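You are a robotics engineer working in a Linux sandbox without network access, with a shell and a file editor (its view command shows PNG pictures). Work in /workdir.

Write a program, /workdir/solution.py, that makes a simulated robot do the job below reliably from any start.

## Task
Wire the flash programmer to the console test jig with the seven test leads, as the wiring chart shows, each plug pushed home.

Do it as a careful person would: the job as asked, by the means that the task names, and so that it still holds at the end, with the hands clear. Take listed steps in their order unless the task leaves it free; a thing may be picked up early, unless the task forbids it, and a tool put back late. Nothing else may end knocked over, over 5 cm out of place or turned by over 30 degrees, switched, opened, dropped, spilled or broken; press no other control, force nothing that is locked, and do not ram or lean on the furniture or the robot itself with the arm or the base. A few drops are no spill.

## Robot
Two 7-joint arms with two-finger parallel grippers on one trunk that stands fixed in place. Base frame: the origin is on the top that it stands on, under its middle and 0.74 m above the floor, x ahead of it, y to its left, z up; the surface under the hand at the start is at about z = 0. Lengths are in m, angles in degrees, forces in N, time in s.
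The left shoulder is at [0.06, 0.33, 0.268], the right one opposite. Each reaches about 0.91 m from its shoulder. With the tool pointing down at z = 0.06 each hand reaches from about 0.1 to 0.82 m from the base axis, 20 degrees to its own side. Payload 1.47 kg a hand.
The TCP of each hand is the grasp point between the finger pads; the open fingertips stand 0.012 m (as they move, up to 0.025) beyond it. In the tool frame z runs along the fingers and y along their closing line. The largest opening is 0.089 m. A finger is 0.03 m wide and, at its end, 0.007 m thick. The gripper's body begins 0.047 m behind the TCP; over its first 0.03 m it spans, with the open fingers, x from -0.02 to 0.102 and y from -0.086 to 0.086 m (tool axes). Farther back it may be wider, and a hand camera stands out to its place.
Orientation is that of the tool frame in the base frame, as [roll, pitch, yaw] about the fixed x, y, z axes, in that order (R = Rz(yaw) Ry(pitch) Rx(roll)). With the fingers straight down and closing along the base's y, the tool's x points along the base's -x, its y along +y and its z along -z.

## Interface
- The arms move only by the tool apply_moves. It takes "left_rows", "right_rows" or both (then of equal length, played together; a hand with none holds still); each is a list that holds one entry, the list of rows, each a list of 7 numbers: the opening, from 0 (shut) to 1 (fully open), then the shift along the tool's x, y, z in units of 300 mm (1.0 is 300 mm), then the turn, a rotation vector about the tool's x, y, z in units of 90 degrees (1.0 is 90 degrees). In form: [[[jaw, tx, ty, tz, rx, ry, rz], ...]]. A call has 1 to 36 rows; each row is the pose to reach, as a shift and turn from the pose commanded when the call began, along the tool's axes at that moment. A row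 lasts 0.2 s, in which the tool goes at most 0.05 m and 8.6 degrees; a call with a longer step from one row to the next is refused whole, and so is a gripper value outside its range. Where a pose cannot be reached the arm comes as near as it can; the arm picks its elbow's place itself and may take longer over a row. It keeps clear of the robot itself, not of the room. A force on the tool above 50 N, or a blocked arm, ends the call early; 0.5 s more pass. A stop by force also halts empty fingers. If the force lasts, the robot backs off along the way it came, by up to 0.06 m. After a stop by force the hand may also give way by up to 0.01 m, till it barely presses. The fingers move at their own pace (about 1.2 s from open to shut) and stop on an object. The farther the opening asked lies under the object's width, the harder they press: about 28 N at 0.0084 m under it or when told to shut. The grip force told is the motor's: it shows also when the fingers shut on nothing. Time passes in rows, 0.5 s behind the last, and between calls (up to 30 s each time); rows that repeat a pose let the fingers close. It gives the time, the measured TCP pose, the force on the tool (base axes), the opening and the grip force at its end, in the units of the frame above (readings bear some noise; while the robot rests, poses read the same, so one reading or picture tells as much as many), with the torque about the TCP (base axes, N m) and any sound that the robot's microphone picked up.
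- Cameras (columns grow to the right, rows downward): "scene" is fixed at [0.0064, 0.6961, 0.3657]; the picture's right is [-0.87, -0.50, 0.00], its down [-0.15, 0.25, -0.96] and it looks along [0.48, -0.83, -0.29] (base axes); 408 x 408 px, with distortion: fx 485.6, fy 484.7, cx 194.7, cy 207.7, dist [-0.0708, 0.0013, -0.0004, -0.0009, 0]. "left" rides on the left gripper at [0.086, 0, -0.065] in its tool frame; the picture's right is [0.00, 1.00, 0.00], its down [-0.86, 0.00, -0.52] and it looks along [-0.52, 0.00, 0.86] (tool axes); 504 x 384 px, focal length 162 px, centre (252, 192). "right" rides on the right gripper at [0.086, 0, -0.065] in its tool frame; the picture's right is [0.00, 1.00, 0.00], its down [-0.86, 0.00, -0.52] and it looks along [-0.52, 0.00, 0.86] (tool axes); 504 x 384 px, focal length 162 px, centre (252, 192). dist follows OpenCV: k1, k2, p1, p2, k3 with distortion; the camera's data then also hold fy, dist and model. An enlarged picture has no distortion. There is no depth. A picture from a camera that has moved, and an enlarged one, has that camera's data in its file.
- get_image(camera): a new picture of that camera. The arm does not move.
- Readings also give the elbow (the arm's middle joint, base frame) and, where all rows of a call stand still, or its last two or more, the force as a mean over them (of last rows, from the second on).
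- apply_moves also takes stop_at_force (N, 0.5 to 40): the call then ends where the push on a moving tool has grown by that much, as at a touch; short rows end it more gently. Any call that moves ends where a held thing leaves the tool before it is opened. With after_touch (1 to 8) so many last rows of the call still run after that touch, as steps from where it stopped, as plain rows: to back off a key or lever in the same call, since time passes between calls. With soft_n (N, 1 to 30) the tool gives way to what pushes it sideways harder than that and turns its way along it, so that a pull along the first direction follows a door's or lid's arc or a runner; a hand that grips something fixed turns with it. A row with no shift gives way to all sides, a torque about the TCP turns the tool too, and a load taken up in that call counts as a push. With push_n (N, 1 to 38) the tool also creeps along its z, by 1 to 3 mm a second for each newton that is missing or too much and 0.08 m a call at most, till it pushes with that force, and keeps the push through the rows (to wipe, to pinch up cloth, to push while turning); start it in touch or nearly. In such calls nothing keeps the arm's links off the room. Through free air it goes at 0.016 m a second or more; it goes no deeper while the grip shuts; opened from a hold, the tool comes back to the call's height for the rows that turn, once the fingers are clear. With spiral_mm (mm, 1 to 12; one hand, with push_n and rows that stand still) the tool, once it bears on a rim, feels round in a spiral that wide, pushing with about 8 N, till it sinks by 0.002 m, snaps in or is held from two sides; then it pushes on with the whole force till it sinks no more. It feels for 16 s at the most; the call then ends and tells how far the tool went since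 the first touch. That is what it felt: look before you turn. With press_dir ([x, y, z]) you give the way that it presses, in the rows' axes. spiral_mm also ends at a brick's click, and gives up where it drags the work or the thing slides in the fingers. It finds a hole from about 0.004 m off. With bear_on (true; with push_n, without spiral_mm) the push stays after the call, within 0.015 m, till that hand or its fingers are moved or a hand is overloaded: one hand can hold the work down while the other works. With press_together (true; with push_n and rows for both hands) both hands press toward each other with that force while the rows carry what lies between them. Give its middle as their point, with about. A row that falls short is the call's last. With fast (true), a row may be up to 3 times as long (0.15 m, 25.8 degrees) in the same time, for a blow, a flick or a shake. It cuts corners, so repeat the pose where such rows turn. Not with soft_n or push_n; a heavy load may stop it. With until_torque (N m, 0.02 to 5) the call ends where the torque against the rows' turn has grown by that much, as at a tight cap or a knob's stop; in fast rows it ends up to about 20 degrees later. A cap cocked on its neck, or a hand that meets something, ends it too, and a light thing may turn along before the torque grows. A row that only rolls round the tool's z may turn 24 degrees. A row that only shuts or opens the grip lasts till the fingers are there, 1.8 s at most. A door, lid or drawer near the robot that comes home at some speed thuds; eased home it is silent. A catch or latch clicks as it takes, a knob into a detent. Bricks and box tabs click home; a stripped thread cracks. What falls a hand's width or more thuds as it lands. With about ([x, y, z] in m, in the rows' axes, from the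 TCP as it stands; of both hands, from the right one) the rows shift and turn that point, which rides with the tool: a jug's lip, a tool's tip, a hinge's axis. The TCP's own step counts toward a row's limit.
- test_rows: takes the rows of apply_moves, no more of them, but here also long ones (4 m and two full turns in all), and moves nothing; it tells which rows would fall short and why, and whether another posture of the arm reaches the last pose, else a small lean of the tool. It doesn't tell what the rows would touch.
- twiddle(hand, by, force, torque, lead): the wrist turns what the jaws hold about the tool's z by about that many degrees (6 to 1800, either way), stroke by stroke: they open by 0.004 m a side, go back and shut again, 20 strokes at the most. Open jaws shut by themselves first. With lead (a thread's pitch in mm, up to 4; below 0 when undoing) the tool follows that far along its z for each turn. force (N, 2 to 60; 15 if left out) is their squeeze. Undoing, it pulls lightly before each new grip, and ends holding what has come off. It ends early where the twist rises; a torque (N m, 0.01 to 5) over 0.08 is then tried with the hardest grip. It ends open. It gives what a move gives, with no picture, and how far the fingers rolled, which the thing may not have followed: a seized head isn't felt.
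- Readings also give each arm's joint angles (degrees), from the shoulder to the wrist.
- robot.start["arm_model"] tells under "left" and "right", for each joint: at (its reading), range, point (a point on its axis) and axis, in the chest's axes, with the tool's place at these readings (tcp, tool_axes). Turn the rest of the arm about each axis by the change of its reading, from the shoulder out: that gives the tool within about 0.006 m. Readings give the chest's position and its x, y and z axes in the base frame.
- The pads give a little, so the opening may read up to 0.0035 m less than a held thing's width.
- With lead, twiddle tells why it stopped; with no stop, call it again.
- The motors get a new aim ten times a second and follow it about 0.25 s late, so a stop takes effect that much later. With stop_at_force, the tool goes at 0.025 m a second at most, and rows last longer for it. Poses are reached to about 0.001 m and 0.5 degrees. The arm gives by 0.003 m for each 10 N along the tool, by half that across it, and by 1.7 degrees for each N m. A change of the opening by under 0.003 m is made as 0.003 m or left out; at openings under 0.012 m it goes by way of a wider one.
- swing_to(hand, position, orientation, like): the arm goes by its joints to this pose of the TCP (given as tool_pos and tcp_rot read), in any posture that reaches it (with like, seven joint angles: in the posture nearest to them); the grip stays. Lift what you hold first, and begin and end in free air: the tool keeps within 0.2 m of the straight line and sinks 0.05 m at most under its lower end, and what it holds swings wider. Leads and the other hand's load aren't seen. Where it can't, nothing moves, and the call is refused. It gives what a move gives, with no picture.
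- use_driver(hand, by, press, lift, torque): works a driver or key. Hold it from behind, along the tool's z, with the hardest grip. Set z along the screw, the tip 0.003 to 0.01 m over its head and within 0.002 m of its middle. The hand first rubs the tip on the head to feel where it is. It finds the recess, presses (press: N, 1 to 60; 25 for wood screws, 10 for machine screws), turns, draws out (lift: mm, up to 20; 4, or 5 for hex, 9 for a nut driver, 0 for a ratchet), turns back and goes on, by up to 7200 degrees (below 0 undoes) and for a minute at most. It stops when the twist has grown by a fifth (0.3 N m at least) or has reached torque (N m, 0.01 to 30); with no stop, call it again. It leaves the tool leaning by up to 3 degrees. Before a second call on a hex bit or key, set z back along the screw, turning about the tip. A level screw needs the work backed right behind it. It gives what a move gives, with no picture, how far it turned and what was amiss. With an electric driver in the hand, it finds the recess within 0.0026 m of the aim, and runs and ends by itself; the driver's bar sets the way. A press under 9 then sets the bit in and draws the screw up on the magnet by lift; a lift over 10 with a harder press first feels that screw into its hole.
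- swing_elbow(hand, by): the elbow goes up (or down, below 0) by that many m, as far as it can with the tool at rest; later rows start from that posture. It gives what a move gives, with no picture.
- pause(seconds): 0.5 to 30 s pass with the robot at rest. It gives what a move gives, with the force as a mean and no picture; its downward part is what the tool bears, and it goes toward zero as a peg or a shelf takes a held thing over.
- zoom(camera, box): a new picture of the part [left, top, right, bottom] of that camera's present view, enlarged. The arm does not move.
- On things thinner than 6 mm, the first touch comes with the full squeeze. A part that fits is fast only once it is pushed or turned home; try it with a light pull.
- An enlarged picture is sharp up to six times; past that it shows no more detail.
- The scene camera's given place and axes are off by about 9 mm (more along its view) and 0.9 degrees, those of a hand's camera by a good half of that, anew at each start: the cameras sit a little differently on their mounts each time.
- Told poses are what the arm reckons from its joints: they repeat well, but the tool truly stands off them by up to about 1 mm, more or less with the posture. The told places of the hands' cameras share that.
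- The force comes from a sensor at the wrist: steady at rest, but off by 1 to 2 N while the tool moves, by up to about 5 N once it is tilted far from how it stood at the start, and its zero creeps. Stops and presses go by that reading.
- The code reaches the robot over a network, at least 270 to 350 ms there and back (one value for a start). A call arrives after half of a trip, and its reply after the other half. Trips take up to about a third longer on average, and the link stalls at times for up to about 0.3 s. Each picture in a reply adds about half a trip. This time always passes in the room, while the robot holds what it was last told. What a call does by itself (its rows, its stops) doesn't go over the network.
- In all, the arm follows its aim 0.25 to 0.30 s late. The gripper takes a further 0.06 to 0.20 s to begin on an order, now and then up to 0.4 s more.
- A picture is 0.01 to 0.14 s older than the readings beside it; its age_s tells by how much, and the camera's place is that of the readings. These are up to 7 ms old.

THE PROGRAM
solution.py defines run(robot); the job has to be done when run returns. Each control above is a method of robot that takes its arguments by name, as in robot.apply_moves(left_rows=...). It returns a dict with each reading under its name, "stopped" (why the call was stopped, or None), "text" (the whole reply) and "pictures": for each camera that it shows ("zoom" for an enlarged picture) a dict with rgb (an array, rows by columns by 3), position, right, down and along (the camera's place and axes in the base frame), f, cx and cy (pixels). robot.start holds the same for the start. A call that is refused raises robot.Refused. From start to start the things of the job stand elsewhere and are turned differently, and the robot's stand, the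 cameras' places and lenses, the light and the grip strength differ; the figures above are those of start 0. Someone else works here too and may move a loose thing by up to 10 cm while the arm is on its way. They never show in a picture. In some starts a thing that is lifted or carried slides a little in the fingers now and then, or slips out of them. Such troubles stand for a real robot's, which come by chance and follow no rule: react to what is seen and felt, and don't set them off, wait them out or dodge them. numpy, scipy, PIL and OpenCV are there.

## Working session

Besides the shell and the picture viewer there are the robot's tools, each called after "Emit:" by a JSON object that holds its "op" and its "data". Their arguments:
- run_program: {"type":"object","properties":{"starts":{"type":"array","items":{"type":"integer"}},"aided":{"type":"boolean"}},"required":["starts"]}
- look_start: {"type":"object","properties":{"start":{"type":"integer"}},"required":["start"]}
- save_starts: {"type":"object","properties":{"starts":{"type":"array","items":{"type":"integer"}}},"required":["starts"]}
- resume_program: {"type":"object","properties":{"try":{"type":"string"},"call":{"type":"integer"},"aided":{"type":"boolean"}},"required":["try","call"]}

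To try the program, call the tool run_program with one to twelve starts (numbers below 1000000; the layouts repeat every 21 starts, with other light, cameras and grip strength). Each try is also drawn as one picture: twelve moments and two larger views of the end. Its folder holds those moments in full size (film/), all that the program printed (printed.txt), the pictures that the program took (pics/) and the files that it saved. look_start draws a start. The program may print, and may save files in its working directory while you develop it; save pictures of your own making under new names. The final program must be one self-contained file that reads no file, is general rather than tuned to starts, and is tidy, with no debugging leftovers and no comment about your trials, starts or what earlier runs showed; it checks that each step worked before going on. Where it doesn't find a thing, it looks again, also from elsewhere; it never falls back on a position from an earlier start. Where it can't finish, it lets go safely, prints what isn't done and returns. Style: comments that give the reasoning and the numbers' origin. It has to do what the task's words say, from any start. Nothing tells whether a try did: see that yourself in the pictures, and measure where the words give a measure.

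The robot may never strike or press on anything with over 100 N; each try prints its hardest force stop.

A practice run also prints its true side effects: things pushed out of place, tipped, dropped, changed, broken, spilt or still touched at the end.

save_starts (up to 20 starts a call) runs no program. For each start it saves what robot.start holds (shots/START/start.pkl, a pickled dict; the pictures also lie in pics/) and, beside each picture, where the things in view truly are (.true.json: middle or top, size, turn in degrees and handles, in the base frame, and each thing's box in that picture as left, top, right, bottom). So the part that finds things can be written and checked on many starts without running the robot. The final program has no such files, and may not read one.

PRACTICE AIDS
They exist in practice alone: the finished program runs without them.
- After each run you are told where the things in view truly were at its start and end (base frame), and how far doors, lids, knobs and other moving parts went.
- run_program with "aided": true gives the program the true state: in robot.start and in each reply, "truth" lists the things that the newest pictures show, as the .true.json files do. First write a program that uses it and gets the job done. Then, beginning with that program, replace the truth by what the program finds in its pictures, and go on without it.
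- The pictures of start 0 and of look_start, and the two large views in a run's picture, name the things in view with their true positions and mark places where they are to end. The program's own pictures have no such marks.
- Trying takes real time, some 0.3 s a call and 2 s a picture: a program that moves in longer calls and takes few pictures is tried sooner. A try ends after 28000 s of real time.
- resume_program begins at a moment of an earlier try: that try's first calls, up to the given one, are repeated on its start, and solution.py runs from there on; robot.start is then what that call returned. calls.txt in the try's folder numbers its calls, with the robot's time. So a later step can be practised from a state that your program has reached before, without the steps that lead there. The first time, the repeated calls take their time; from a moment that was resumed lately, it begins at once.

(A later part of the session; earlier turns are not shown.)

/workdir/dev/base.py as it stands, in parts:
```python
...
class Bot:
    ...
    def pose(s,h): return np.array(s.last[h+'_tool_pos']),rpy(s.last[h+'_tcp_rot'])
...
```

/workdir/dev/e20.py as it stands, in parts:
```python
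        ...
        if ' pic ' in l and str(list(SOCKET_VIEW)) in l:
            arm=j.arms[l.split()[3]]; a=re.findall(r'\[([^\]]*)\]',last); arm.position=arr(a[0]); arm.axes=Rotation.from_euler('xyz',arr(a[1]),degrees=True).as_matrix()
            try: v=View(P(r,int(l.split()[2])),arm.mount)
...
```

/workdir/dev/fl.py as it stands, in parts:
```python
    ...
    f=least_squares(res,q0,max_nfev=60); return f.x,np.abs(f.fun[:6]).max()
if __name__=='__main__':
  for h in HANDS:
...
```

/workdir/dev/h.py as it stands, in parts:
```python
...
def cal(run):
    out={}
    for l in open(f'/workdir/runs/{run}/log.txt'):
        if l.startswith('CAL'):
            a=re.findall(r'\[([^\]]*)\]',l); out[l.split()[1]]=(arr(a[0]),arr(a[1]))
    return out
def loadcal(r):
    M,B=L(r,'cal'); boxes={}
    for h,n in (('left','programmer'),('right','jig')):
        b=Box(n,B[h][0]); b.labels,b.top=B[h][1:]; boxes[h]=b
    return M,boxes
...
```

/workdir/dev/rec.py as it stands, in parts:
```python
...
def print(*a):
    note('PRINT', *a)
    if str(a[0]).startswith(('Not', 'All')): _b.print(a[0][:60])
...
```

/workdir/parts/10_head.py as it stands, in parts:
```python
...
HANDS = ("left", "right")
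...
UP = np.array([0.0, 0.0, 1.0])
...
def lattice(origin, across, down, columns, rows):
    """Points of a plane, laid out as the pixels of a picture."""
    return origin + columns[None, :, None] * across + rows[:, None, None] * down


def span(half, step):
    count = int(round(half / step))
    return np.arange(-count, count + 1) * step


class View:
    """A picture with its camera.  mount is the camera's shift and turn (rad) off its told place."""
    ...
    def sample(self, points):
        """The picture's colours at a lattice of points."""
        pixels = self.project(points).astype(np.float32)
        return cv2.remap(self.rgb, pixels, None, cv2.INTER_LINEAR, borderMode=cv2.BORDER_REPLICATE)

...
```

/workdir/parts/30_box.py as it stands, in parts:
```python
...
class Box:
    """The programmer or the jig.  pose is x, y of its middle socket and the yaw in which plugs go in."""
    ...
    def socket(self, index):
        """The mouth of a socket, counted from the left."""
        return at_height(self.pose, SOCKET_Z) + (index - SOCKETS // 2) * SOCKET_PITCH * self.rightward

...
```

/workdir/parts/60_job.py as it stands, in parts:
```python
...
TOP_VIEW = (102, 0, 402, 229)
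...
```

Emit:
{"op": "run_program", "data": {"starts": [105,106,107,108,109,110,111,112,113,114,115,116]}}

```text
start 105: the program ran to its end; ended at 838 s after 337 calls; force stops 0; side effects: none; picture: runs/018_start105/film.png
truly, at the start (base frame, m): black test lead middle [0.335, -0.068, 0.002]; black test plug middle [0.335, 0.162, 0.006], turned 96.0 degrees; black test plug middle [0.335, -0.298, 0.006], turned 72.0 degrees; red test lead middle [0.223, 0.019, 0.003]; red test plug middle [0.285, 0.24, 0.006], turned 34.0 degrees; red test plug middle [0.169, -0.203, 0.006], turned 130.0 degrees; orange test lead middle [0.4, -0.096, 0.002]; orange test plug middle [0.407, 0.134, 0.006], turned 85.0 degrees; orange test plug middle [0.392, -0.326, 0.006], turned 99.0 degrees; yellow test lead middle [0.286, -0.173, 0.002]; yellow test plug middle [0.317, 0.055, 0.006], turned 61.0 degrees; yellow test plug middle [0.256, -0.401, 0.006], turned 83.0 degrees; green test lead middle [0.201, -0.125, 0.002]; green test plug middle [0.21, 0.101, 0.006], turned 106.0 degrees; green test plug middle [0.199, -0.352, 0.006], turned 89.0 degrees; blue test lead middle [0.366, -0.102, 0.002]
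truly, at the end (base frame, m): black test lead middle [0.35, -0.024, 0.012]; black test plug middle [0.445, 0.145, 0.03], turned -159.0 degrees; black test plug middle [0.411, -0.189, 0.03], turned 40.0 degrees; red test lead middle [0.342, -0.006, 0.019]; red test plug middle [0.445, 0.115, 0.03], turned 132.0 degrees; red test plug middle [0.41, -0.129, 0.03], turned 98.0 degrees; orange test lead middle [0.35, -0.081, 0.011]; orange test plug middle [0.445, 0.085, 0.03], turned 121.0 degrees; orange test plug middle [0.413, -0.249, 0.03], turned -87.0 degrees; yellow test lead middle [0.318, -0.048, 0.011]; yellow test plug middle [0.444, 0.055, 0.03], turned 160.0 degrees; yellow test plug middle [0.411, -0.159, 0.03], turned -56.0 degrees; green test lead middle [0.347, -0.136, 0.02]; green test plug middle [0.445, 0.025, 0.03], turned -112.0 degrees; green test plug middle [0.414, -0.309, 0.03], turned 101.0 degrees; blue test lead middle [0.329, -0.082, 0.012]
All fourteen plugs are home.

start 106: the program ran to its end; ended at 735 s after 302 calls; force stops 0; side effects: none; picture: runs/018_start106/film.png
truly, at the start (base frame, m): black test lead middle [0.335, 0.032, 0.002]; black test plug middle [0.335, 0.262, 0.006], turned 96.0 degrees; black test plug middle [0.335, -0.198, 0.006], turned 73.0 degrees; red test lead middle [0.31, -0.122, 0.002]; red test plug middle [0.321, 0.108, 0.006], turned 81.0 degrees; red test plug middle [0.3, -0.352, 0.006], turned 95.0 degrees; orange test lead middle [0.389, 0.075, 0.002]; orange test plug middle [0.395, 0.305, 0.006], turned 89.0 degrees; orange test plug middle [0.384, -0.154, 0.006], turned 98.0 degrees; yellow test lead middle [0.263, -0.033, 0.002]; yellow test plug middle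 [0.274, 0.188, 0.006], turned 67.0 degrees; yellow test plug middle [0.265, -0.254, 0.006], turned 90.0 degrees; green test lead middle [0.172, 0.048, 0.002]; green test plug middle [0.161, 0.277, 0.006], turned 111.0 degrees; green test plug middle [0.184, -0.182, 0.006], turned 97.0 degrees; blue test lead middle [0.403, 0.004, 0.002]
truly, at the end (base frame, m): black test lead middle [0.363, 0.076, 0.012]; black test plug middle [0.445, 0.245, 0.03], turned -119.0 degrees; black test plug middle [0.445, -0.085, 0.03], turned -23.0 degrees; red test lead middle [0.337, 0.094, 0.013]; red test plug middle [0.445, 0.215, 0.03], turned -120.0 degrees; red test plug middle [0.445, -0.025, 0.03], turned -61.0 degrees; orange test lead middle [0.364, 0.023, 0.012]; orange test plug middle [0.445, 0.185, 0.03], turned 127.0 degrees; orange test plug middle [0.445, -0.145, 0.03], turned 73.0 degrees; yellow test lead middle [0.333, 0.044, 0.015]; yellow test plug middle [0.445, 0.155, 0.03], turned 167.0 degrees; yellow test plug middle [0.445, -0.055, 0.03], turned -66.0 degrees; green test lead middle [0.359, -0.041, 0.021]; green test plug middle [0.445, 0.125, 0.03], turned 138.0 degrees; green test plug middle [0.445, -0.205, 0.03], turned -116.0 degrees; blue test lead middle [0.344, 0.005, 0.012]
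All fourteen plugs are home.

start 107: the program ran to its end; ended at 925 s after 373 calls; force stops 0; side effects: none; picture: runs/018_start107/film.png
truly, at the start (base frame, m): black test lead middle [0.314, -0.01, 0.002]; black test plug middle [0.303, 0.22, 0.006], turned 97.0 degrees; black test plug middle [0.324, -0.24, 0.006], turned 77.0 degrees; red test lead middle [0.195, 0.013, 0.002]; red test plug middle [0.154, 0.233, 0.006], turned 109.0 degrees; red test plug middle [0.238, -0.21, 0.006], turned 100.0 degrees; orange test lead middle [0.416, -0.149, 0.003]; orange test plug middle [0.4, 0.08, 0.006], turned 94.0 degrees; orange test plug middle [0.432, -0.378, 0.006], turned 117.0 degrees; yellow test lead middle [0.275, -0.119, 0.002]; yellow test plug middle [0.272, 0.11, 0.006], turned 80.0 degrees; yellow test plug middle [0.272, -0.348, 0.006], turned 83.0 degrees; green test lead middle [0.17, -0.038, 0.003]; green test plug middle [0.19, 0.189, 0.006], turned 82.0 degrees; green test plug middle [0.153, -0.266, 0.006], turned 85.0 degrees; blue test lead middle [0.393, -0.052, 0.002]
truly, at the end (base frame, m): black test lead middle [0.35, -0.009, 0.013]; black test plug middle [0.445, 0.145, 0.03], turned -162.0 degrees; black test plug middle [0.434, -0.168, 0.03], turned -43.0 degrees; red test lead middle [0.33, 0.003, 0.013]; red test plug middle [0.445, 0.115, 0.03], turned 114.0 degrees; red test plug middle [0.433, -0.108, 0.03], turned -39.0 degrees; orange test lead middle [0.353, -0.068, 0.012]; orange test plug middle [0.445, 0.085, 0.03], turned -92.0 degrees; orange test plug middle [0.434, -0.228, 0.03], turned -49.0 degrees; yellow test lead middle [0.327, -0.046, 0.012]; yellow test plug middle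 [0.445, 0.055, 0.03], turned 130.0 degrees; yellow test plug middle [0.433, -0.138, 0.03], turned -53.0 degrees; green test lead middle [0.348, -0.131, 0.019]; green test plug middle [0.445, 0.025, 0.03], turned 118.0 degrees; green test plug middle [0.436, -0.288, 0.03], turned 162.0 degrees; blue test lead middle [0.384, -0.108, 0.012]
All fourteen plugs are home.

start 108: the program ran to its end; ended at 1604 s after 667 calls; force stops 0; side effects: none; picture: runs/018_start108/film.png
truly, at the start (base frame, m): black test lead middle [0.255, 0.069, 0.002]; black test plug middle [0.226, 0.297, 0.006], turned 123.0 degrees; black test plug middle [0.297, -0.157, 0.006], turned 46.0 degrees; red test lead middle [0.17, -0.088, 0.002]; red test plug middle [0.182, 0.142, 0.006], turned 80.0 degrees; red test plug middle [0.16, -0.317, 0.006], turned 70.0 degrees; orange test lead middle [0.354, -0.034, 0.002]; orange test plug middle [0.364, 0.196, 0.006], turned 84.0 degrees; orange test plug middle [0.344, -0.264, 0.006], turned 98.0 degrees; yellow test lead middle [0.274, -0.151, 0.002]; yellow test plug middle [0.214, 0.07, 0.006], turned 99.0 degrees; yellow test plug middle [0.338, -0.371, 0.006], turned -81.0 degrees; green test lead middle [0.102, 0.026, 0.002]; green test plug middle [0.179, -0.191, 0.006], turned 111.0 degrees; blue test lead middle [0.319, -0.06, 0.003]; blue test plug middle [0.324, 0.17, 0.006], turned -155.0 degrees
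truly, at the end (base frame, m): black test lead middle [0.294, 0.031, 0.013]; black test plug middle [0.393, 0.192, 0.03], turned 125.0 degrees; black test plug middle [0.358, -0.124, 0.03], turned -73.0 degrees; red test lead middle [0.269, 0.036, 0.016]; red test plug middle [0.393, 0.162, 0.03], turned 130.0 degrees; red test plug middle [0.354, -0.064, 0.03], turned 67.0 degrees; orange test lead middle [0.295, -0.024, 0.011]; orange test plug middle [0.393, 0.132, 0.03], turned -152.0 degrees; orange test plug middle [0.362, -0.184, 0.03], turned 8.0 degrees; yellow test lead middle [0.279, -0.023, 0.011]; yellow test plug middle [0.393, 0.102, 0.03], turned 104.0 degrees; yellow test plug middle [0.357, -0.094, 0.03], turned -29.0 degrees; green test lead middle [0.29, -0.079, 0.022]; green test plug middle [0.391, 0.072, 0.03], turned 91.0 degrees; green test plug middle [0.365, -0.244, 0.03], turned -73.0 degrees; blue test lead middle [0.309, -0.077, 0.032]
Not done: green in the programmer

start 109: the program ran to its end; ended at 1730 s after 713 calls; force stops 1, the hardest at 50 N; side effects: none; picture: runs/018_start109/film.png
truly, at the start (base frame, m): black test lead middle [0.372, 0.013, 0.003]; black test plug middle [0.396, 0.239, 0.006], turned 54.0 degrees; black test plug middle [0.346, -0.214, 0.006], turned 83.0 degrees; red test lead middle [0.285, -0.168, 0.002]; red test plug middle [0.247, 0.059, 0.006], turned 94.0 degrees; red test plug middle [0.324, -0.394, 0.006], turned 104.0 degrees; orange test lead middle [0.368, 0.008, 0.002]; orange test plug middle [0.349, 0.237, 0.006], turned 97.0 degrees; orange test plug middle [0.385, -0.221, 0.006], turned 106.0 degrees; yellow test lead middle [0.213, -0.027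, 0.002]; yellow test plug middle [0.252, 0.199, 0.006], turned 68.0 degrees; yellow test plug middle [0.173, -0.252, 0.006], turned 73.0 degrees; green test lead middle [0.192, -0.12, 0.003]; green test plug middle [0.158, 0.106, 0.006], turned 137.0 degrees; green test plug middle [0.227, -0.347, 0.006], turned 121.0 degrees; blue test lead middle [0.406, -0.076, 0.002]
truly, at the end (base frame, m): black test lead middle [0.367, -0.025, 0.013]; black test plug middle [0.445, 0.145, 0.03], turned -136.0 degrees; black test plug middle [0.446, -0.183, 0.03], turned -83.0 degrees; red test lead middle [0.341, -0.02, 0.011]; red test plug middle [0.445, 0.115, 0.03], turned -167.0 degrees; red test plug middle [0.441, -0.124, 0.03], turned 88.0 degrees; orange test lead middle [0.367, -0.083, 0.012]; orange test plug middle [0.445, 0.085, 0.03], turned 128.0 degrees; orange test plug middle [0.451, -0.243, 0.03], turned 38.0 degrees; yellow test lead middle [0.333, -0.052, 0.013]; yellow test plug middle [0.445, 0.055, 0.03], turned -165.0 degrees; yellow test plug middle [0.443, -0.154, 0.03], turned 21.0 degrees; green test lead middle [0.366, -0.143, 0.018]; green test plug middle [0.445, 0.025, 0.03], turned -174.0 degrees; green test plug middle [0.457, -0.303, 0.03], turned 58.0 degrees; blue test lead middle [0.366, -0.167, 0.014]
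Not done: blue in the jig, black in the jig

start 110: the program ran to its end; ended at 855 s after 353 calls; force stops 0; side effects: none; picture: runs/018_start110/film.png
truly, at the start (base frame, m): black test lead middle [0.303, 0.053, 0.002]; black test plug middle [0.324, 0.282, 0.006], turned 90.0 degrees; black test plug middle [0.282, -0.176, 0.006], turned 64.0 degrees; red test lead middle [0.176, -0.088, 0.003]; red test plug middle [0.186, 0.135, 0.006], turned 67.0 degrees; red test plug middle [0.168, -0.314, 0.006], turned 115.0 degrees; orange test lead middle [0.363, 0.037, 0.002]; orange test plug middle [0.357, 0.267, 0.006], turned 88.0 degrees; orange test plug middle [0.368, -0.192, 0.006], turned 102.0 degrees; yellow test lead middle [0.267, -0.153, 0.002]; yellow test plug middle [0.267, 0.077, 0.006], turned -80.0 degrees; yellow test plug middle [0.28, -0.383, 0.006], turned -52.0 degrees; green test lead middle [0.2, 0.059, 0.002]; green test plug middle [0.245, 0.281, 0.006], turned 98.0 degrees; green test plug middle [0.15, -0.159, 0.006], turned 64.0 degrees; blue test lead middle [0.319, -0.094, 0.002]
truly, at the end (base frame, m): black test lead middle [0.31, 0.029, 0.015]; black test plug middle [0.395, 0.194, 0.03], turned 131.0 degrees; black test plug middle [0.395, -0.135, 0.03], turned -66.0 degrees; red test lead middle [0.288, 0.042, 0.014]; red test plug middle [0.395, 0.164, 0.03], turned -153.0 degrees; red test plug middle [0.395, -0.075, 0.03], turned 68.0 degrees; orange test lead middle [0.313, -0.032, 0.011]; orange test plug middle [0.396, 0.134, 0.03], turned -107.0 degrees; orange test plug middle [0.396, -0.195, 0.03], turned -86.0 degrees; yellow test lead middle [0.287, -0.012, 0.013]; yellow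 test plug middle [0.396, 0.104, 0.03], turned 119.0 degrees; yellow test plug middle [0.395, -0.105, 0.03], turned 13.0 degrees; green test lead middle [0.309, -0.091, 0.017]; green test plug middle [0.396, 0.074, 0.03], turned 147.0 degrees; green test plug middle [0.396, -0.255, 0.03], turned -16.0 degrees; blue test lead middle [0.285, -0.058, 0.011]
All fourteen plugs are home.

start 111: the program ran to its end; ended at 1094 s after 445 calls; force stops 0; side effects: none; picture: runs/018_start111/film.png
truly, at the start (base frame, m): black test lead middle [0.335, -0.07, 0.002]; black test plug middle [0.374, 0.156, 0.006], turned 83.0 degrees; black test plug middle [0.295, -0.296, 0.006], turned -40.0 degrees; red test lead middle [0.194, 0.008, 0.002]; red test plug middle [0.195, 0.238, 0.006], turned 86.0 degrees; red test plug middle [0.195, -0.222, 0.006], turned 96.0 degrees; orange test lead middle [0.353, 0.018, 0.003]; orange test plug middle [0.345, 0.244, 0.006], turned 112.0 degrees; orange test plug middle [0.345, -0.204, 0.006], turned 115.0 degrees; yellow test lead middle [0.222, 0.108, 0.002]; yellow test plug middle [0.233, 0.338, 0.006], turned 66.0 degrees; yellow test plug middle [0.212, -0.122, 0.006], turned 89.0 degrees; green test lead middle [0.146, -0.005, 0.002]; green test plug middle [0.162, 0.224, 0.006], turned 104.0 degrees; green test plug middle [0.13, -0.235, 0.006], turned 90.0 degrees; blue test lead middle [0.31, 0.02, 0.003]
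truly, at the end (base frame, m): black test lead middle [0.282, 0.052, 0.014]; black test plug middle [0.358, 0.199, 0.03], turned -86.0 degrees; black test plug middle [0.366, -0.089, 0.03], turned 71.0 degrees; red test lead middle [0.252, 0.07, 0.014]; red test plug middle [0.362, 0.17, 0.03], turned -103.0 degrees; red test plug middle [0.369, -0.029, 0.03], turned -41.0 degrees; orange test lead middle [0.265, -0.008, 0.015]; orange test plug middle [0.366, 0.14, 0.03], turned 152.0 degrees; orange test plug middle [0.364, -0.148, 0.03], turned -84.0 degrees; yellow test lead middle [0.253, 0.029, 0.014]; yellow test plug middle [0.37, 0.11, 0.03], turned -99.0 degrees; yellow test plug middle [0.368, -0.059, 0.03], turned -78.0 degrees; green test lead middle [0.268, -0.062, 0.019]; green test plug middle [0.374, 0.08, 0.03], turned -154.0 degrees; green test plug middle [0.362, -0.208, 0.03], turned 137.0 degrees; blue test lead middle [0.262, -0.006, 0.013]
All fourteen plugs are home.

start 112: the program ran to its end; ended at 1513 s after 679 calls; force stops 0; side effects: none; picture: runs/018_start112/film.png
truly, at the start (base frame, m): black test lead middle [0.336, 0.061, 0.002]; black test plug middle [0.333, 0.29, 0.006], turned 92.0 degrees; black test plug middle [0.336, -0.167, 0.006], turned 88.0 degrees; red test lead middle [0.244, 0.008, 0.002]; red test plug middle [0.245, 0.238, 0.006], turned 86.0 degrees; red test plug middle [0.245, -0.222, 0.006], turned 96.0 degrees; orange test lead middle [0.387, 0.107, 0.002]; orange test plug middle [0.388, 0.337, 0.006], turned 86.0 degrees; orange test plug middle [0.385, -0.123, 0.006], turned 100.0 degrees; yellow test lead middle [0.192, 0.107, 0.002]; yellow test plug middle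 [0.199, 0.337, 0.006], turned 69.0 degrees; yellow test plug middle [0.185, -0.122, 0.006], turned 96.0 degrees; green test lead middle [0.174, 0.026, 0.003]; green test plug middle [0.174, 0.247, 0.006], turned 135.0 degrees; green test plug middle [0.216, -0.197, 0.006], turned -10.0 degrees; blue test lead middle [0.412, -0.044, 0.002]
truly, at the end (base frame, m): black test lead middle [0.358, 0.072, 0.012]; black test plug middle [0.444, 0.249, 0.03], turned -136.0 degrees; black test plug middle [0.418, -0.082, 0.03], turned 140.0 degrees; red test lead middle [0.333, 0.078, 0.012]; red test plug middle [0.442, 0.219, 0.03], turned -143.0 degrees; red test plug middle [0.413, -0.022, 0.03], turned -160.0 degrees; orange test lead middle [0.352, 0.02, 0.014]; orange test plug middle [0.439, 0.189, 0.03], turned -144.0 degrees; orange test plug middle [0.423, -0.141, 0.03], turned 84.0 degrees; yellow test lead middle [0.325, 0.053, 0.013]; yellow test plug middle [0.437, 0.159, 0.03], turned 170.0 degrees; yellow test plug middle [0.415, -0.052, 0.03], turned -23.0 degrees; green test lead middle [0.347, -0.034, 0.018]; green test plug middle [0.434, 0.129, 0.03], turned 98.0 degrees; green test plug middle [0.428, -0.201, 0.03], turned -48.0 degrees; blue test lead middle [0.32, -0.014, 0.021]
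Not done: blue in the programmer

start 113: the program ran to its end; ended at 1083 s after 431 calls; force stops 0; side effects: none; picture: runs/018_start113/film.png
truly, at the start (base frame, m): black test lead middle [0.25, 0.163, 0.002]; black test plug middle [0.217, 0.39, 0.006], turned -92.0 degrees; black test plug middle [0.28, -0.065, 0.006], turned -55.0 degrees; red test lead middle [0.186, 0.011, 0.002]; red test plug middle [0.196, 0.24, 0.006], turned 83.0 degrees; red test plug middle [0.178, -0.219, 0.006], turned 94.0 degrees; orange test lead middle [0.368, 0.11, 0.003]; orange test plug middle [0.38, 0.338, 0.006], turned 83.0 degrees; orange test plug middle [0.356, -0.119, 0.006], turned 85.0 degrees; yellow test lead middle [0.224, 0.066, 0.002]; yellow test plug middle [0.225, 0.295, 0.006], turned 71.0 degrees; yellow test plug middle [0.225, -0.164, 0.006], turned 92.0 degrees; green test lead middle [0.154, 0.02, 0.002]; green test plug middle [0.166, 0.25, 0.006], turned 105.0 degrees; green test plug middle [0.142, -0.209, 0.006], turned 91.0 degrees; blue test lead middle [0.348, 0.013, 0.002]
truly, at the end (base frame, m): black test lead middle [0.305, 0.141, 0.016]; black test plug middle [0.395, 0.295, 0.03], turned -121.0 degrees; black test plug middle [0.386, -0.024, 0.03], turned -47.0 degrees; red test lead middle [0.281, 0.155, 0.014]; red test plug middle [0.395, 0.265, 0.03], turned -154.0 degrees; red test plug middle [0.387, 0.036, 0.03], turned 69.0 degrees; orange test lead middle [0.301, 0.081, 0.014]; orange test plug middle [0.395, 0.235, 0.03], turned 154.0 degrees; orange test plug middle [0.385, -0.084, 0.03], turned 70.0 degrees; yellow test lead middle [0.278, 0.105, 0.014]; yellow test plug middle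 [0.395, 0.205, 0.03], turned 179.0 degrees; yellow test plug middle [0.386, 0.006, 0.03], turned -48.0 degrees; green test lead middle [0.3, 0.017, 0.021]; green test plug middle [0.395, 0.175, 0.03], turned 108.0 degrees; green test plug middle [0.385, -0.144, 0.03], turned -145.0 degrees; blue test lead middle [0.291, 0.07, 0.011]
All fourteen plugs are home.

start 114: the program ran to its end; ended at 945 s after 391 calls; force stops 0; side effects: none; picture: runs/018_start114/film.png
truly, at the start (base frame, m): black test lead middle [0.335, 0.032, 0.002]; black test plug middle [0.335, 0.262, 0.006], turned 98.0 degrees; black test plug middle [0.335, -0.198, 0.006], turned 72.0 degrees; red test lead middle [0.213, 0.123, 0.003]; red test plug middle [0.233, 0.352, 0.006], turned 93.0 degrees; red test plug middle [0.193, -0.106, 0.006], turned 85.0 degrees; orange test lead middle [0.426, -0.035, 0.003]; orange test plug middle [0.421, 0.194, 0.006], turned 94.0 degrees; orange test plug middle [0.414, -0.263, 0.006], turned 118.0 degrees; yellow test lead middle [0.264, -0.007, 0.002]; yellow test plug middle [0.266, 0.222, 0.006], turned 68.0 degrees; yellow test plug middle [0.262, -0.237, 0.006], turned 91.0 degrees; green test lead middle [0.192, -0.014, 0.002]; green test plug middle [0.169, 0.215, 0.006], turned 124.0 degrees; green test plug middle [0.213, -0.243, 0.006], turned 176.0 degrees; blue test lead middle [0.424, 0.041, 0.004]
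truly, at the end (base frame, m): black test lead middle [0.365, 0.073, 0.011]; black test plug middle [0.443, 0.248, 0.03], turned 101.0 degrees; black test plug middle [0.431, -0.092, 0.03], turned -29.0 degrees; red test lead middle [0.33, 0.098, 0.014]; red test plug middle [0.441, 0.218, 0.03], turned -159.0 degrees; red test plug middle [0.431, -0.032, 0.03], turned 50.0 degrees; orange test lead middle [0.378, 0.009, 0.024]; orange test plug middle [0.438, 0.188, 0.03], turned -135.0 degrees; orange test plug middle [0.431, -0.152, 0.03], turned -39.0 degrees; yellow test lead middle [0.324, 0.051, 0.014]; yellow test plug middle [0.436, 0.158, 0.03], turned -84.0 degrees; yellow test plug middle [0.431, -0.062, 0.03], turned -44.0 degrees; green test lead middle [0.352, -0.041, 0.023]; green test plug middle [0.434, 0.128, 0.03], turned -131.0 degrees; green test plug middle [0.431, -0.212, 0.03], turned -55.0 degrees; blue test lead middle [0.341, -0.012, 0.017]
All fourteen plugs are home.

start 115: the program ran to its end; ended at 847 s after 338 calls; force stops 0; side effects: none; picture: runs/018_start115/film.png
truly, at the start (base frame, m): black test lead middle [0.406, -0.16, 0.002]; black test plug middle [0.429, 0.069, 0.006], turned 89.0 degrees; black test plug middle [0.382, -0.388, 0.006], turned 68.0 degrees; red test lead middle [0.262, -0.001, 0.003]; red test plug middle [0.292, 0.225, 0.006], turned 110.0 degrees; red test plug middle [0.228, -0.227, 0.006], turned 22.0 degrees; orange test lead middle [0.401, -0.008, 0.002]; orange test plug middle [0.415, 0.222, 0.006], turned 83.0 degrees; orange test plug middle [0.387, -0.237, 0.006], turned 97.0 degrees; yellow test lead middle [0.267, -0.114, 0.003]; yellow test plug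 middle [0.238, 0.113, 0.012], turned -28.0 degrees; yellow test plug middle [0.268, -0.343, 0.006], turned 152.0 degrees; green test lead middle [0.225, -0.081, 0.002]; green test plug middle [0.24, 0.148, 0.006], turned -94.0 degrees; green test plug middle [0.209, -0.311, 0.006], turned -40.0 degrees; blue test lead middle [0.343, -0.112, 0.002]
truly, at the end (base frame, m): black test lead middle [0.347, -0.008, 0.014]; black test plug middle [0.445, 0.145, 0.03], turned 106.0 degrees; black test plug middle [0.423, -0.169, 0.03], turned 39.0 degrees; red test lead middle [0.326, 0.005, 0.013]; red test plug middle [0.445, 0.115, 0.03], turned 131.0 degrees; red test plug middle [0.425, -0.109, 0.03], turned 126.0 degrees; orange test lead middle [0.344, -0.067, 0.01]; orange test plug middle [0.445, 0.085, 0.03], turned 129.0 degrees; orange test plug middle [0.422, -0.229, 0.03], turned 56.0 degrees; yellow test lead middle [0.321, -0.043, 0.014]; yellow test plug middle [0.445, 0.055, 0.03], turned 97.0 degrees; yellow test plug middle [0.424, -0.139, 0.03], turned 23.0 degrees; green test lead middle [0.341, -0.128, 0.021]; green test plug middle [0.445, 0.025, 0.03], turned 107.0 degrees; green test plug middle [0.42, -0.289, 0.03], turned -101.0 degrees; blue test lead middle [0.32, -0.109, 0.013]
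All fourteen plugs are home.

start 116: the program ran to its end; ended at 935 s after 395 calls; force stops 0; side effects: none; picture: runs/018_start116/film.png
truly, at the start (base frame, m): black test lead middle [0.356, 0.089, 0.004]; black test plug middle [0.428, 0.305, 0.006], turned 35.0 degrees; black test plug middle [0.309, -0.131, 0.006], turned -31.0 degrees; red test lead middle [0.241, 0.115, 0.002]; red test plug middle [0.296, 0.337, 0.006], turned 66.0 degrees; red test plug middle [0.19, -0.109, 0.006], turned 87.0 degrees; orange test lead middle [0.37, 0.075, 0.005]; orange test plug middle [0.381, 0.298, 0.006], turned 4.0 degrees; orange test plug middle [0.381, -0.15, 0.006], turned 88.0 degrees; yellow test lead middle [0.259, 0.076, 0.003]; yellow test plug middle [0.244, 0.305, 0.006], turned 49.0 degrees; yellow test plug middle [0.277, -0.153, 0.006], turned 153.0 degrees; green test lead middle [0.278, -0.047, 0.002]; green test plug middle [0.288, 0.183, 0.006], turned 99.0 degrees; green test plug middle [0.27, -0.276, 0.006], turned 87.0 degrees; blue test lead middle [0.377, -0.023, 0.002]
truly, at the end (base frame, m): black test lead middle [0.358, 0.052, 0.018]; black test plug middle [0.431, 0.222, 0.03], turned -111.0 degrees; black test plug middle [0.422, -0.084, 0.03], turned -67.0 degrees; red test lead middle [0.317, 0.084, 0.014]; red test plug middle [0.436, 0.192, 0.03], turned -32.0 degrees; red test plug middle [0.421, -0.025, 0.03], turned 140.0 degrees; orange test lead middle [0.339, 0.002, 0.013]; orange test plug middle [0.44, 0.163, 0.03], turned -152.0 degrees; orange test plug middle [0.422, -0.145, 0.03], turned -47.0 degrees; yellow test lead middle [0.319, 0.035, 0.013]; yellow test plug middle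 [0.445, 0.133, 0.03], turned -168.0 degrees; yellow test plug middle [0.422, -0.055, 0.03], turned -65.0 degrees; green test lead middle [0.341, -0.053, 0.017]; green test plug middle [0.449, 0.103, 0.03], turned -137.0 degrees; green test plug middle [0.422, -0.205, 0.03], turned -71.0 degrees; blue test lead middle [0.376, 0.0, 0.011]
Not done: black in the jig
```

```bash
cd /workdir && cat > lgs.sh <<'EOF'
#!/bin/sh
# only the steps that did not go plainly
python /workdir/lg.py "$@" | python -c "
import sys,re
for l in sys.stdin:
    l=l.rstrip()
    m=re.match(r'\d+s#\d+ S\d+ CONN (\w) (\w+) \S+ y\d+( r-?\d+)?( sh)? e\d+( pT?\d+)? SNAPT?$',l)
    if m: print(' +'+m[1]+m[2][:3],end='')
    else: print('\n'+re.sub(r' i:\w+TF (0\.[89]\d|1.00) -?[012]\.\d','',l),end='')
print()"
EOF
chmod +x lgs.sh; ./lgs.sh 018_start108 018_start109 018_start112 018_start116
```

```text
== 018_start108 t=1604 real=3620
39s#26 S0 ng:ora DRAW r orange 0.348,-0.029 ->0.18,0.06
69s#35 S1 ng:oracro CONN r orange 0.317,-0.121 y306 sh e7 SNAP
114s#53 S2 ng:oracro DRAW l orange 0.292,0.132 ->0.28,0.02 +ryel +lblu +lora
280s#116 S6 CONN r green 0.178,-0.189 y294 sh e-1 e-2 e-2 e1 pT10 pT15 p(-6)T17 p(-12)T20 p(9)T12 !!plug did not snap into jig put0.33,-0.33
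MOVED? jig 0.8740 [ 0.0069 -0.0046  6.    ] +rgre +lbla +rblu
523s#213 S10 uns:bla S11 CONN l white 0.272,0.272 y90 e5 SNAPT
591s#238 S12 uns:bla S13 unseen DRAW r black 0.262,-0.042 ->0.18,0.02 !!right fingers shut to 0.0 mm
619s#249 S14 uns:bla S15 unseen DRAW r black 0.263,-0.063 ->0.19,-0.02 !!black lead did not come along
652s#261 S16 uns:bla S17 CONN r black 0.271,-0.111 y324 sh e6 SNAP +lyel
745s#295 S19 CONN r white 0.207,-0.233 y276 !!jig is not where it was put0.31,-0.29
787s#311 S20 CONN r white 0.307,-0.288 y294 !!jig is not where it was put0.34,-0.33 +rwhi +lred +rred
968s#381 S24 CONN l green 0.111,0.073 y156 r10 sh e7 SNAPT i:greTF 0.78 9.0 !!The green plug stands out of programmer. i:blaTF 0.91 -3.0
1054s#417  PUSH l green 0.392,0.076 p6 p7 p(9)5 p(18)4 p(-8)14 <pop#431> !!plug did not snap into programmer put0.27,0.10 i:greFT 0.97 -2.5 i:blaTF 0.91 -3.0
1125s#450 S25 CONN l green 0.272,0.103 y66 e2 e5 p7 p7 p(9)7 p(18)9 SNAP(-8) i:greTF 0.46 5.5 !!The green plug stands out of programmer. i:blaTF 0.90 -3.0
1200s#488  PUSH l green 0.393,0.076 p10 p11 p(9)8 p(18)6 p(-8)16 <pop#502> !!plug did not snap into programmer put0.21,0.10 i:greFT 0.97 -3.0 i:blaTF 0.93 -3.0
1270s#521 S26 CONN l green 0.212,0.100 y72 e2 e5 p7 p7 p(9)9 SNAP(18) i:greTF 0.25 7.5 !!The green plug has come out of programmer. i:blaTF 0.91 -3.0
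1361s#566 S27 ng:grecro S28 ng:gre S29 DRAW l green 0.307,-0.032 ->0.21,-0.06 !!green lead did not come along
MOVED? jig 0.8227 [-0.0167  0.0014  3.    ]
1384s#573 S30 ng:grecro DRAW l green 0.323,0.036 ->0.27,0.01 !!green lead did not come along
1407s#582 S31 ng:grecro DRAW l green 0.312,0.025 ->0.25,0.07 !!green lead did not come along
1428s#591 S32 ng:grecro DRAW l green 0.321,0.043 ->0.26,0.04 !!green lead did not come along
1448s#600 S33 ng:grecro DRAW l green 0.321,0.042 ->0.26,0.04 !!green lead did not come along
1478s#614 S34 ng:grecro S35 ng:gre DRAW l green 0.336,0.073 ->0.29,0.03 !!green lead did not come along
1506s#626 S36 ng:grecro S37 ng:gre DRAW l green 0.326,0.057 ->0.28,0.02 !!left fingers shut to 0.8 mm
1533s#637 S38 ng:grecro S39 ng:gre DRAW l green 0.288,-0.006 ->0.20,-0.01 !!green lead did not come along
1561s#649 S40 ng:gre S41 DRAW l green 0.317,0.037 ->0.26,0.00 !!green lead did not come along !!Not done: green in programmer S42 S43 S44 S45
== 018_start109 t=1730 real=4018 +rblu +lblu +lbla
180s#80 S3 ng:ora CONN l orange 0.350,0.235 y96 e5 SNAP
226s#98 S4 ng:ora DRAW r orange 0.389,-0.159 ->0.35,-0.08 +rora +rbla +rred +lwhi +rwhi +lyel +lred +rgre
626s#255 S13 ng:yelrea DRAW r yellow 0.183,-0.193 ->0.24,-0.16 +ryel
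724s#291 S15 CONN l green 0.195,0.036 y138 e5 p9 p10 SNAP(-6) i:bluTF 0.89 3.5 !!The blue plug stands out of jig. i:blaTF 0.16 13.5 !!The black plug has come out of jig.
793s#325  PUSH r blue 0.433,-0.207 p11 p11 p(9)8 p(18)6 p(-8)16 <pop#339> !!plug did not snap into jig put0.34,-0.21 i:bluFT 0.98 -3.0 i:blaFF 0.17 13.5
860s#358 S16 ng:bla CONN r blue 0.343,-0.229 y288 sh !!right fingers shut to 14.9 mm
878s#366 S17 ng:bla CONN r blue 0.344,-0.232 y288 sh !!right fingers shut to 14.4 mm
904s#379 S18 ng:bla ng:blu S19 CONN r black 0.430,-0.183 y354 r10 sh !!right fingers shut to 12.5 mm
930s#390 S20 ng:blarea ng:blu S21 CONN r black 0.432,-0.183 y354 r10 sh !!right hand met something on its way down
967s#406 S22 ng:bla ng:blu S23 S24 S25 ng:blarea DRAW l black 0.376,0.133 ->0.34,-0.06 !!black lead did not come along
1009s#424 S26 ng:bla ng:blu S27 S28 S29 ng:blarea CONN r blue 0.345,-0.240 y294 sh e4 e5 p7 p8 p(9)8 !!plug did not snap into jig put0.34,-0.32
1071s#447 S30 ng:bla CONN r blue 0.340,-0.313 y294 e4 e6 p8 p8 p(9)6 p(18)6 p(-8)17 !!plug did not snap into jig put0.38,-0.36
1145s#478 S31 uns:bla S32 ng:bla CONN r blue 0.388,-0.348 y258 e4 e6 p8 p8 p(9)6 p(18)6 p(-8)17 !!plug did not snap into jig put0.34,-0.32
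1220s#508 S33 ng:bla uns:blu S34 CONN r blue 0.343,-0.323 y276 e1 e4 e2 e2 e4 e2 e4 p6 p9 p(9)7 p(18)8 p(-8)18 !!plug did not snap into jig put0.38,-0.36
1307s#542 S35 ng:bla CONN r blue 0.380,-0.345 y270 e3 e5 p7 p7 p(9)8 p(18)8 p(-8)18 !!plug did not snap into jig put0.34,-0.35
1376s#569 S36 ng:bla CONN r blue 0.343,-0.347 y264 e2 e5 p7 p7 p(9)9 p(18)7 p(-8)19 !!plug did not snap into jig put0.38,-0.35
1442s#595 S37 ng:bla ng:blu DRAW r blue 0.339,-0.289 ->0.31,-0.26 !!right fingers shut to 0.0 mm
1469s#608 S38 uns:bla S39 CONN r black 0.442,-0.191 y0 sh !!black plug is no longer there
1487s#617 S40 uns:bla S41 ng:bla ng:blu DRAW r blue 0.350,-0.300 ->0.31,-0.30
1523s#629 S42 uns:bla S43 ng:bla CONN r blue 0.325,-0.336 y276 e3 e5 p7 p8 p(9)8 p(18)8 p(-8)18 !!plug did not snap into jig put0.36,-0.33
1599s#659 S44 uns:bla S45 ng:bla CONN r blue 0.363,-0.334 y288 e2 e4 e2 e2 e4 e2 e4 p6 p7 p(9)5 p(18)6 p(-8)16 !!plug did not snap into jig put0.40,-0.37
1696s#698 S46 ng:bla S47 CONN r black 0.441,-0.192 y0 sh !!black plug is no longer there
MOVED? jig 0.5225 [ 0.0045 -0.0005  3.    ] !!Not done: blue in jig, black in jig S48 ng:bla S49 ng:blacro S50 ng:blacov S51
== 018_start112 t=1513 real=3320
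35s#26 S0 CONN l blue 0.412,0.183 y90 e5 p9 p10 p(9)8 p(18)7 SNAP(-8) +rblu +lora
183s#84 S3 ng:oracro DRAW r orange 0.378,0.007 ->0.24,0.06 !!orange lead did not come along +rora +rwhi +lbla +rbla +lwhi +rred +lred +rgre
612s#254 S12 ng:yelrea CONN r yellow 0.185,-0.120 y264 e6 SNAP +lgre
702s#290 S14 CONN l yellow 0.201,0.285 y132 e7 SNAPT i:bluTF 0.87 4.0 !!The blue plug stands out of programmer.
777s#326  PUSH l blue 0.430,0.100 p12 p12 p(9)9 p(18)7 p(-8)17 <pop#340> !!plug did not snap into programmer put0.31,0.26 i:bluFT 0.52 -3.0
842s#359 S15 CONN l blue 0.306,0.250 y90 e0 e1 e5 SNAP i:bluTF 0.88 4.0 !!The blue plug stands out of programmer.
911s#395  PUSH l blue 0.430,0.100 p10 p10 p(9)8 p(18)6 p(-8)16 <pop#409> !!plug did not snap into programmer put0.36,0.27 i:bluFT 0.81 -3.0
976s#428 S16 CONN l blue 0.351,0.237 y60 sh e8 p15 p19 SNAP(9) i:bluTF 0.90 4.5 !!The blue plug stands out of programmer.
1040s#462  PUSH l blue 0.430,0.100 p12 p12 p(9)9 p(18)7 p(-8)17 <pop#476> !!plug did not snap into programmer put0.30,0.24 i:bluFT 0.84 -3.0
1105s#495 S17 CONN l blue 0.309,0.211 y78 sh !!left fingers shut to 15.3 mm
1123s#503 S18 CONN l blue 0.310,0.210 y72 sh !!left fingers shut to 15.6 mm
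1162s#522 S19 ng:blu S20 S21 S22 CONN l blue 0.312,0.214 y78 sh !!left fingers shut to 15.6 mm
1202s#539 S23 ng:blu S24 S25 S26 CONN l blue 0.313,0.213 y72 sh !!left fingers shut to 15.3 mm
1241s#556 S27 ng:blu S28 S29 S30 CONN l blue 0.313,0.216 y78 sh !!left fingers shut to 15.3 mm
1282s#573 S31 ng:blu S32 S33 S34 CONN l blue 0.313,0.214 y72 sh !!left fingers shut to 15.3 mm
1323s#590 S35 ng:blu S36 S37 S38 CONN l blue 0.313,0.215 y78 sh e7 SNAP i:bluTF 0.83 5.0 !!The blue plug stands out of programmer.
1386s#620  PUSH l blue 0.430,0.100 p10 p10 p(9)8 p(18)6 p(-8)16 <pop#634> !!plug did not snap into programmer put0.36,0.05 i:bluFT 0.82 -3.0
1452s#653 S39 ng:blucro DRAW l blue 0.321,0.059 ->0.23,-0.05 !!blue lead did not come along
1479s#662 S40 CONN l blue 0.366,0.100 y120 sh !!blue plug is no longer there !!Not done: blue in programmer S41 S42 S43 S44
== 018_start116 t=935 real=2215 +rblu +lbla +lora
173s#80 S3 ng:ora DRAW r orange 0.357,-0.056 ->0.34,0.03 +rora
243s#107 S5 CONN l blue 0.348,0.198 y84 sh e0 e1 e2 e2 e2 e2 e3 p5 p7 p(9)4 p(18)2 p(-8)12 !!plug did not snap into programmer put0.38,0.10
330s#143 S6 CONN l blue 0.386,0.100 y42 e3 e5 p9 p9 SNAP(9) +rwhi +lwhi
473s#202 S9 ng:blacro DRAW r black 0.329,-0.004 ->0.28,0.02 +lred
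549s#234 S11 uns:bla S12 unseen DRAW r black 0.281,0.015 ->0.30,0.07
573s#241 S13 CONN r black 0.284,-0.056 y294 sh e6 p9 p9 SNAP(9) +ryel
666s#279 S15 ng:grecov CONN r green 0.270,-0.275 y270 e7 SNAPT
721s#301 S16 ng:grecov DRAW l green 0.275,0.102 ->0.30,0.05
746s#310 S17 CONN l green 0.286,0.119 y102 e5 p8 p8 SNAP(9) +lyel
851s#352 S19 CONN r red 0.189,-0.108 y264 e8 SNAP i:blaTF 0.20 13.5 !!The black plug has come out of jig. !!Not done: black in jig S20 uns:bla S21 ng:blarea S22 ng:bla S23
```

```bash
cd /workdir && cat > dev/e2.py <<'EOF'
from dev.h import *
# all inspect top views, with box pose as followed
def inspects(run):
    M,boxes=loadcal(run); out=[]; pose={h:boxes[h].pose.copy() for h in HANDS}; cur=None
    N={'programmer':'left','jig':'right'}
    D=L(run,'surveys'); last=None
    for l in open(f'/workdir/runs/{run}/log.txt'):
        w=l.split()
        if l.startswith('SURVEY'): pose={h:p.copy() for h,p in D[int(w[1])]['poses'].items()}
        elif l.startswith('refine'):
            if float(w[-1])<2: pose[N[w[1]]]+=arr(re.findall(r'\[([^\]]*)\]',l)[0])
        elif l.startswith('follow') and float(w[2])>=0.58: pose[N[w[1]]]+=arr(re.findall(r'\[([^\]]*)\]',l)[0])
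        elif ' pic ' in l and str(list(TOP_VIEW)) in l: cur=(int(w[2]),w[3])
        elif ' pic ' in l and cur:
            b=Box(boxes[cur[1]].name,pose[cur[1]]); b.labels,b.top=boxes[cur[1]].labels,boxes[cur[1]].top
            out.append((cur[1],b,View(P(run,cur[0]),M[cur[1]]),View(P(run,cur[0]+1),M[cur[1]]))); cur=None
    return out
if __name__=='__main__':
    ims=[]
    for r,k in ((108,0),(109,1),(112,0),(116,1)):
        h,b,top,face=inspects(f'018_start{r}')[k]
        pts=lattice(b.socket(3)+0.003*UP,b.rightward,-b.inward,span(0.115,0.0003),np.arange(-0.02,0.06,0.0003))
        a=top.sample(pts); a[67,::6]=(255,0,255); a[67+80,::6]=(255,0,255)
        f=cv2.resize(face.rgb[::-1,::-1],(int(a.shape[0]*face.rgb.shape[1]/face.rgb.shape[0]),a.shape[0]))
        ims.append(np.hstack([a,face.sample(lattice(b.socket(3),b.rightward,-UP,span(0.115,0.0003),np.arange(-0.03,0.05,0.0003)))]))
    cv2.imwrite('view/a.png',np.vstack(ims)[...,::-1])
EOF
python -m dev.e2
```

```text
(no output)
```

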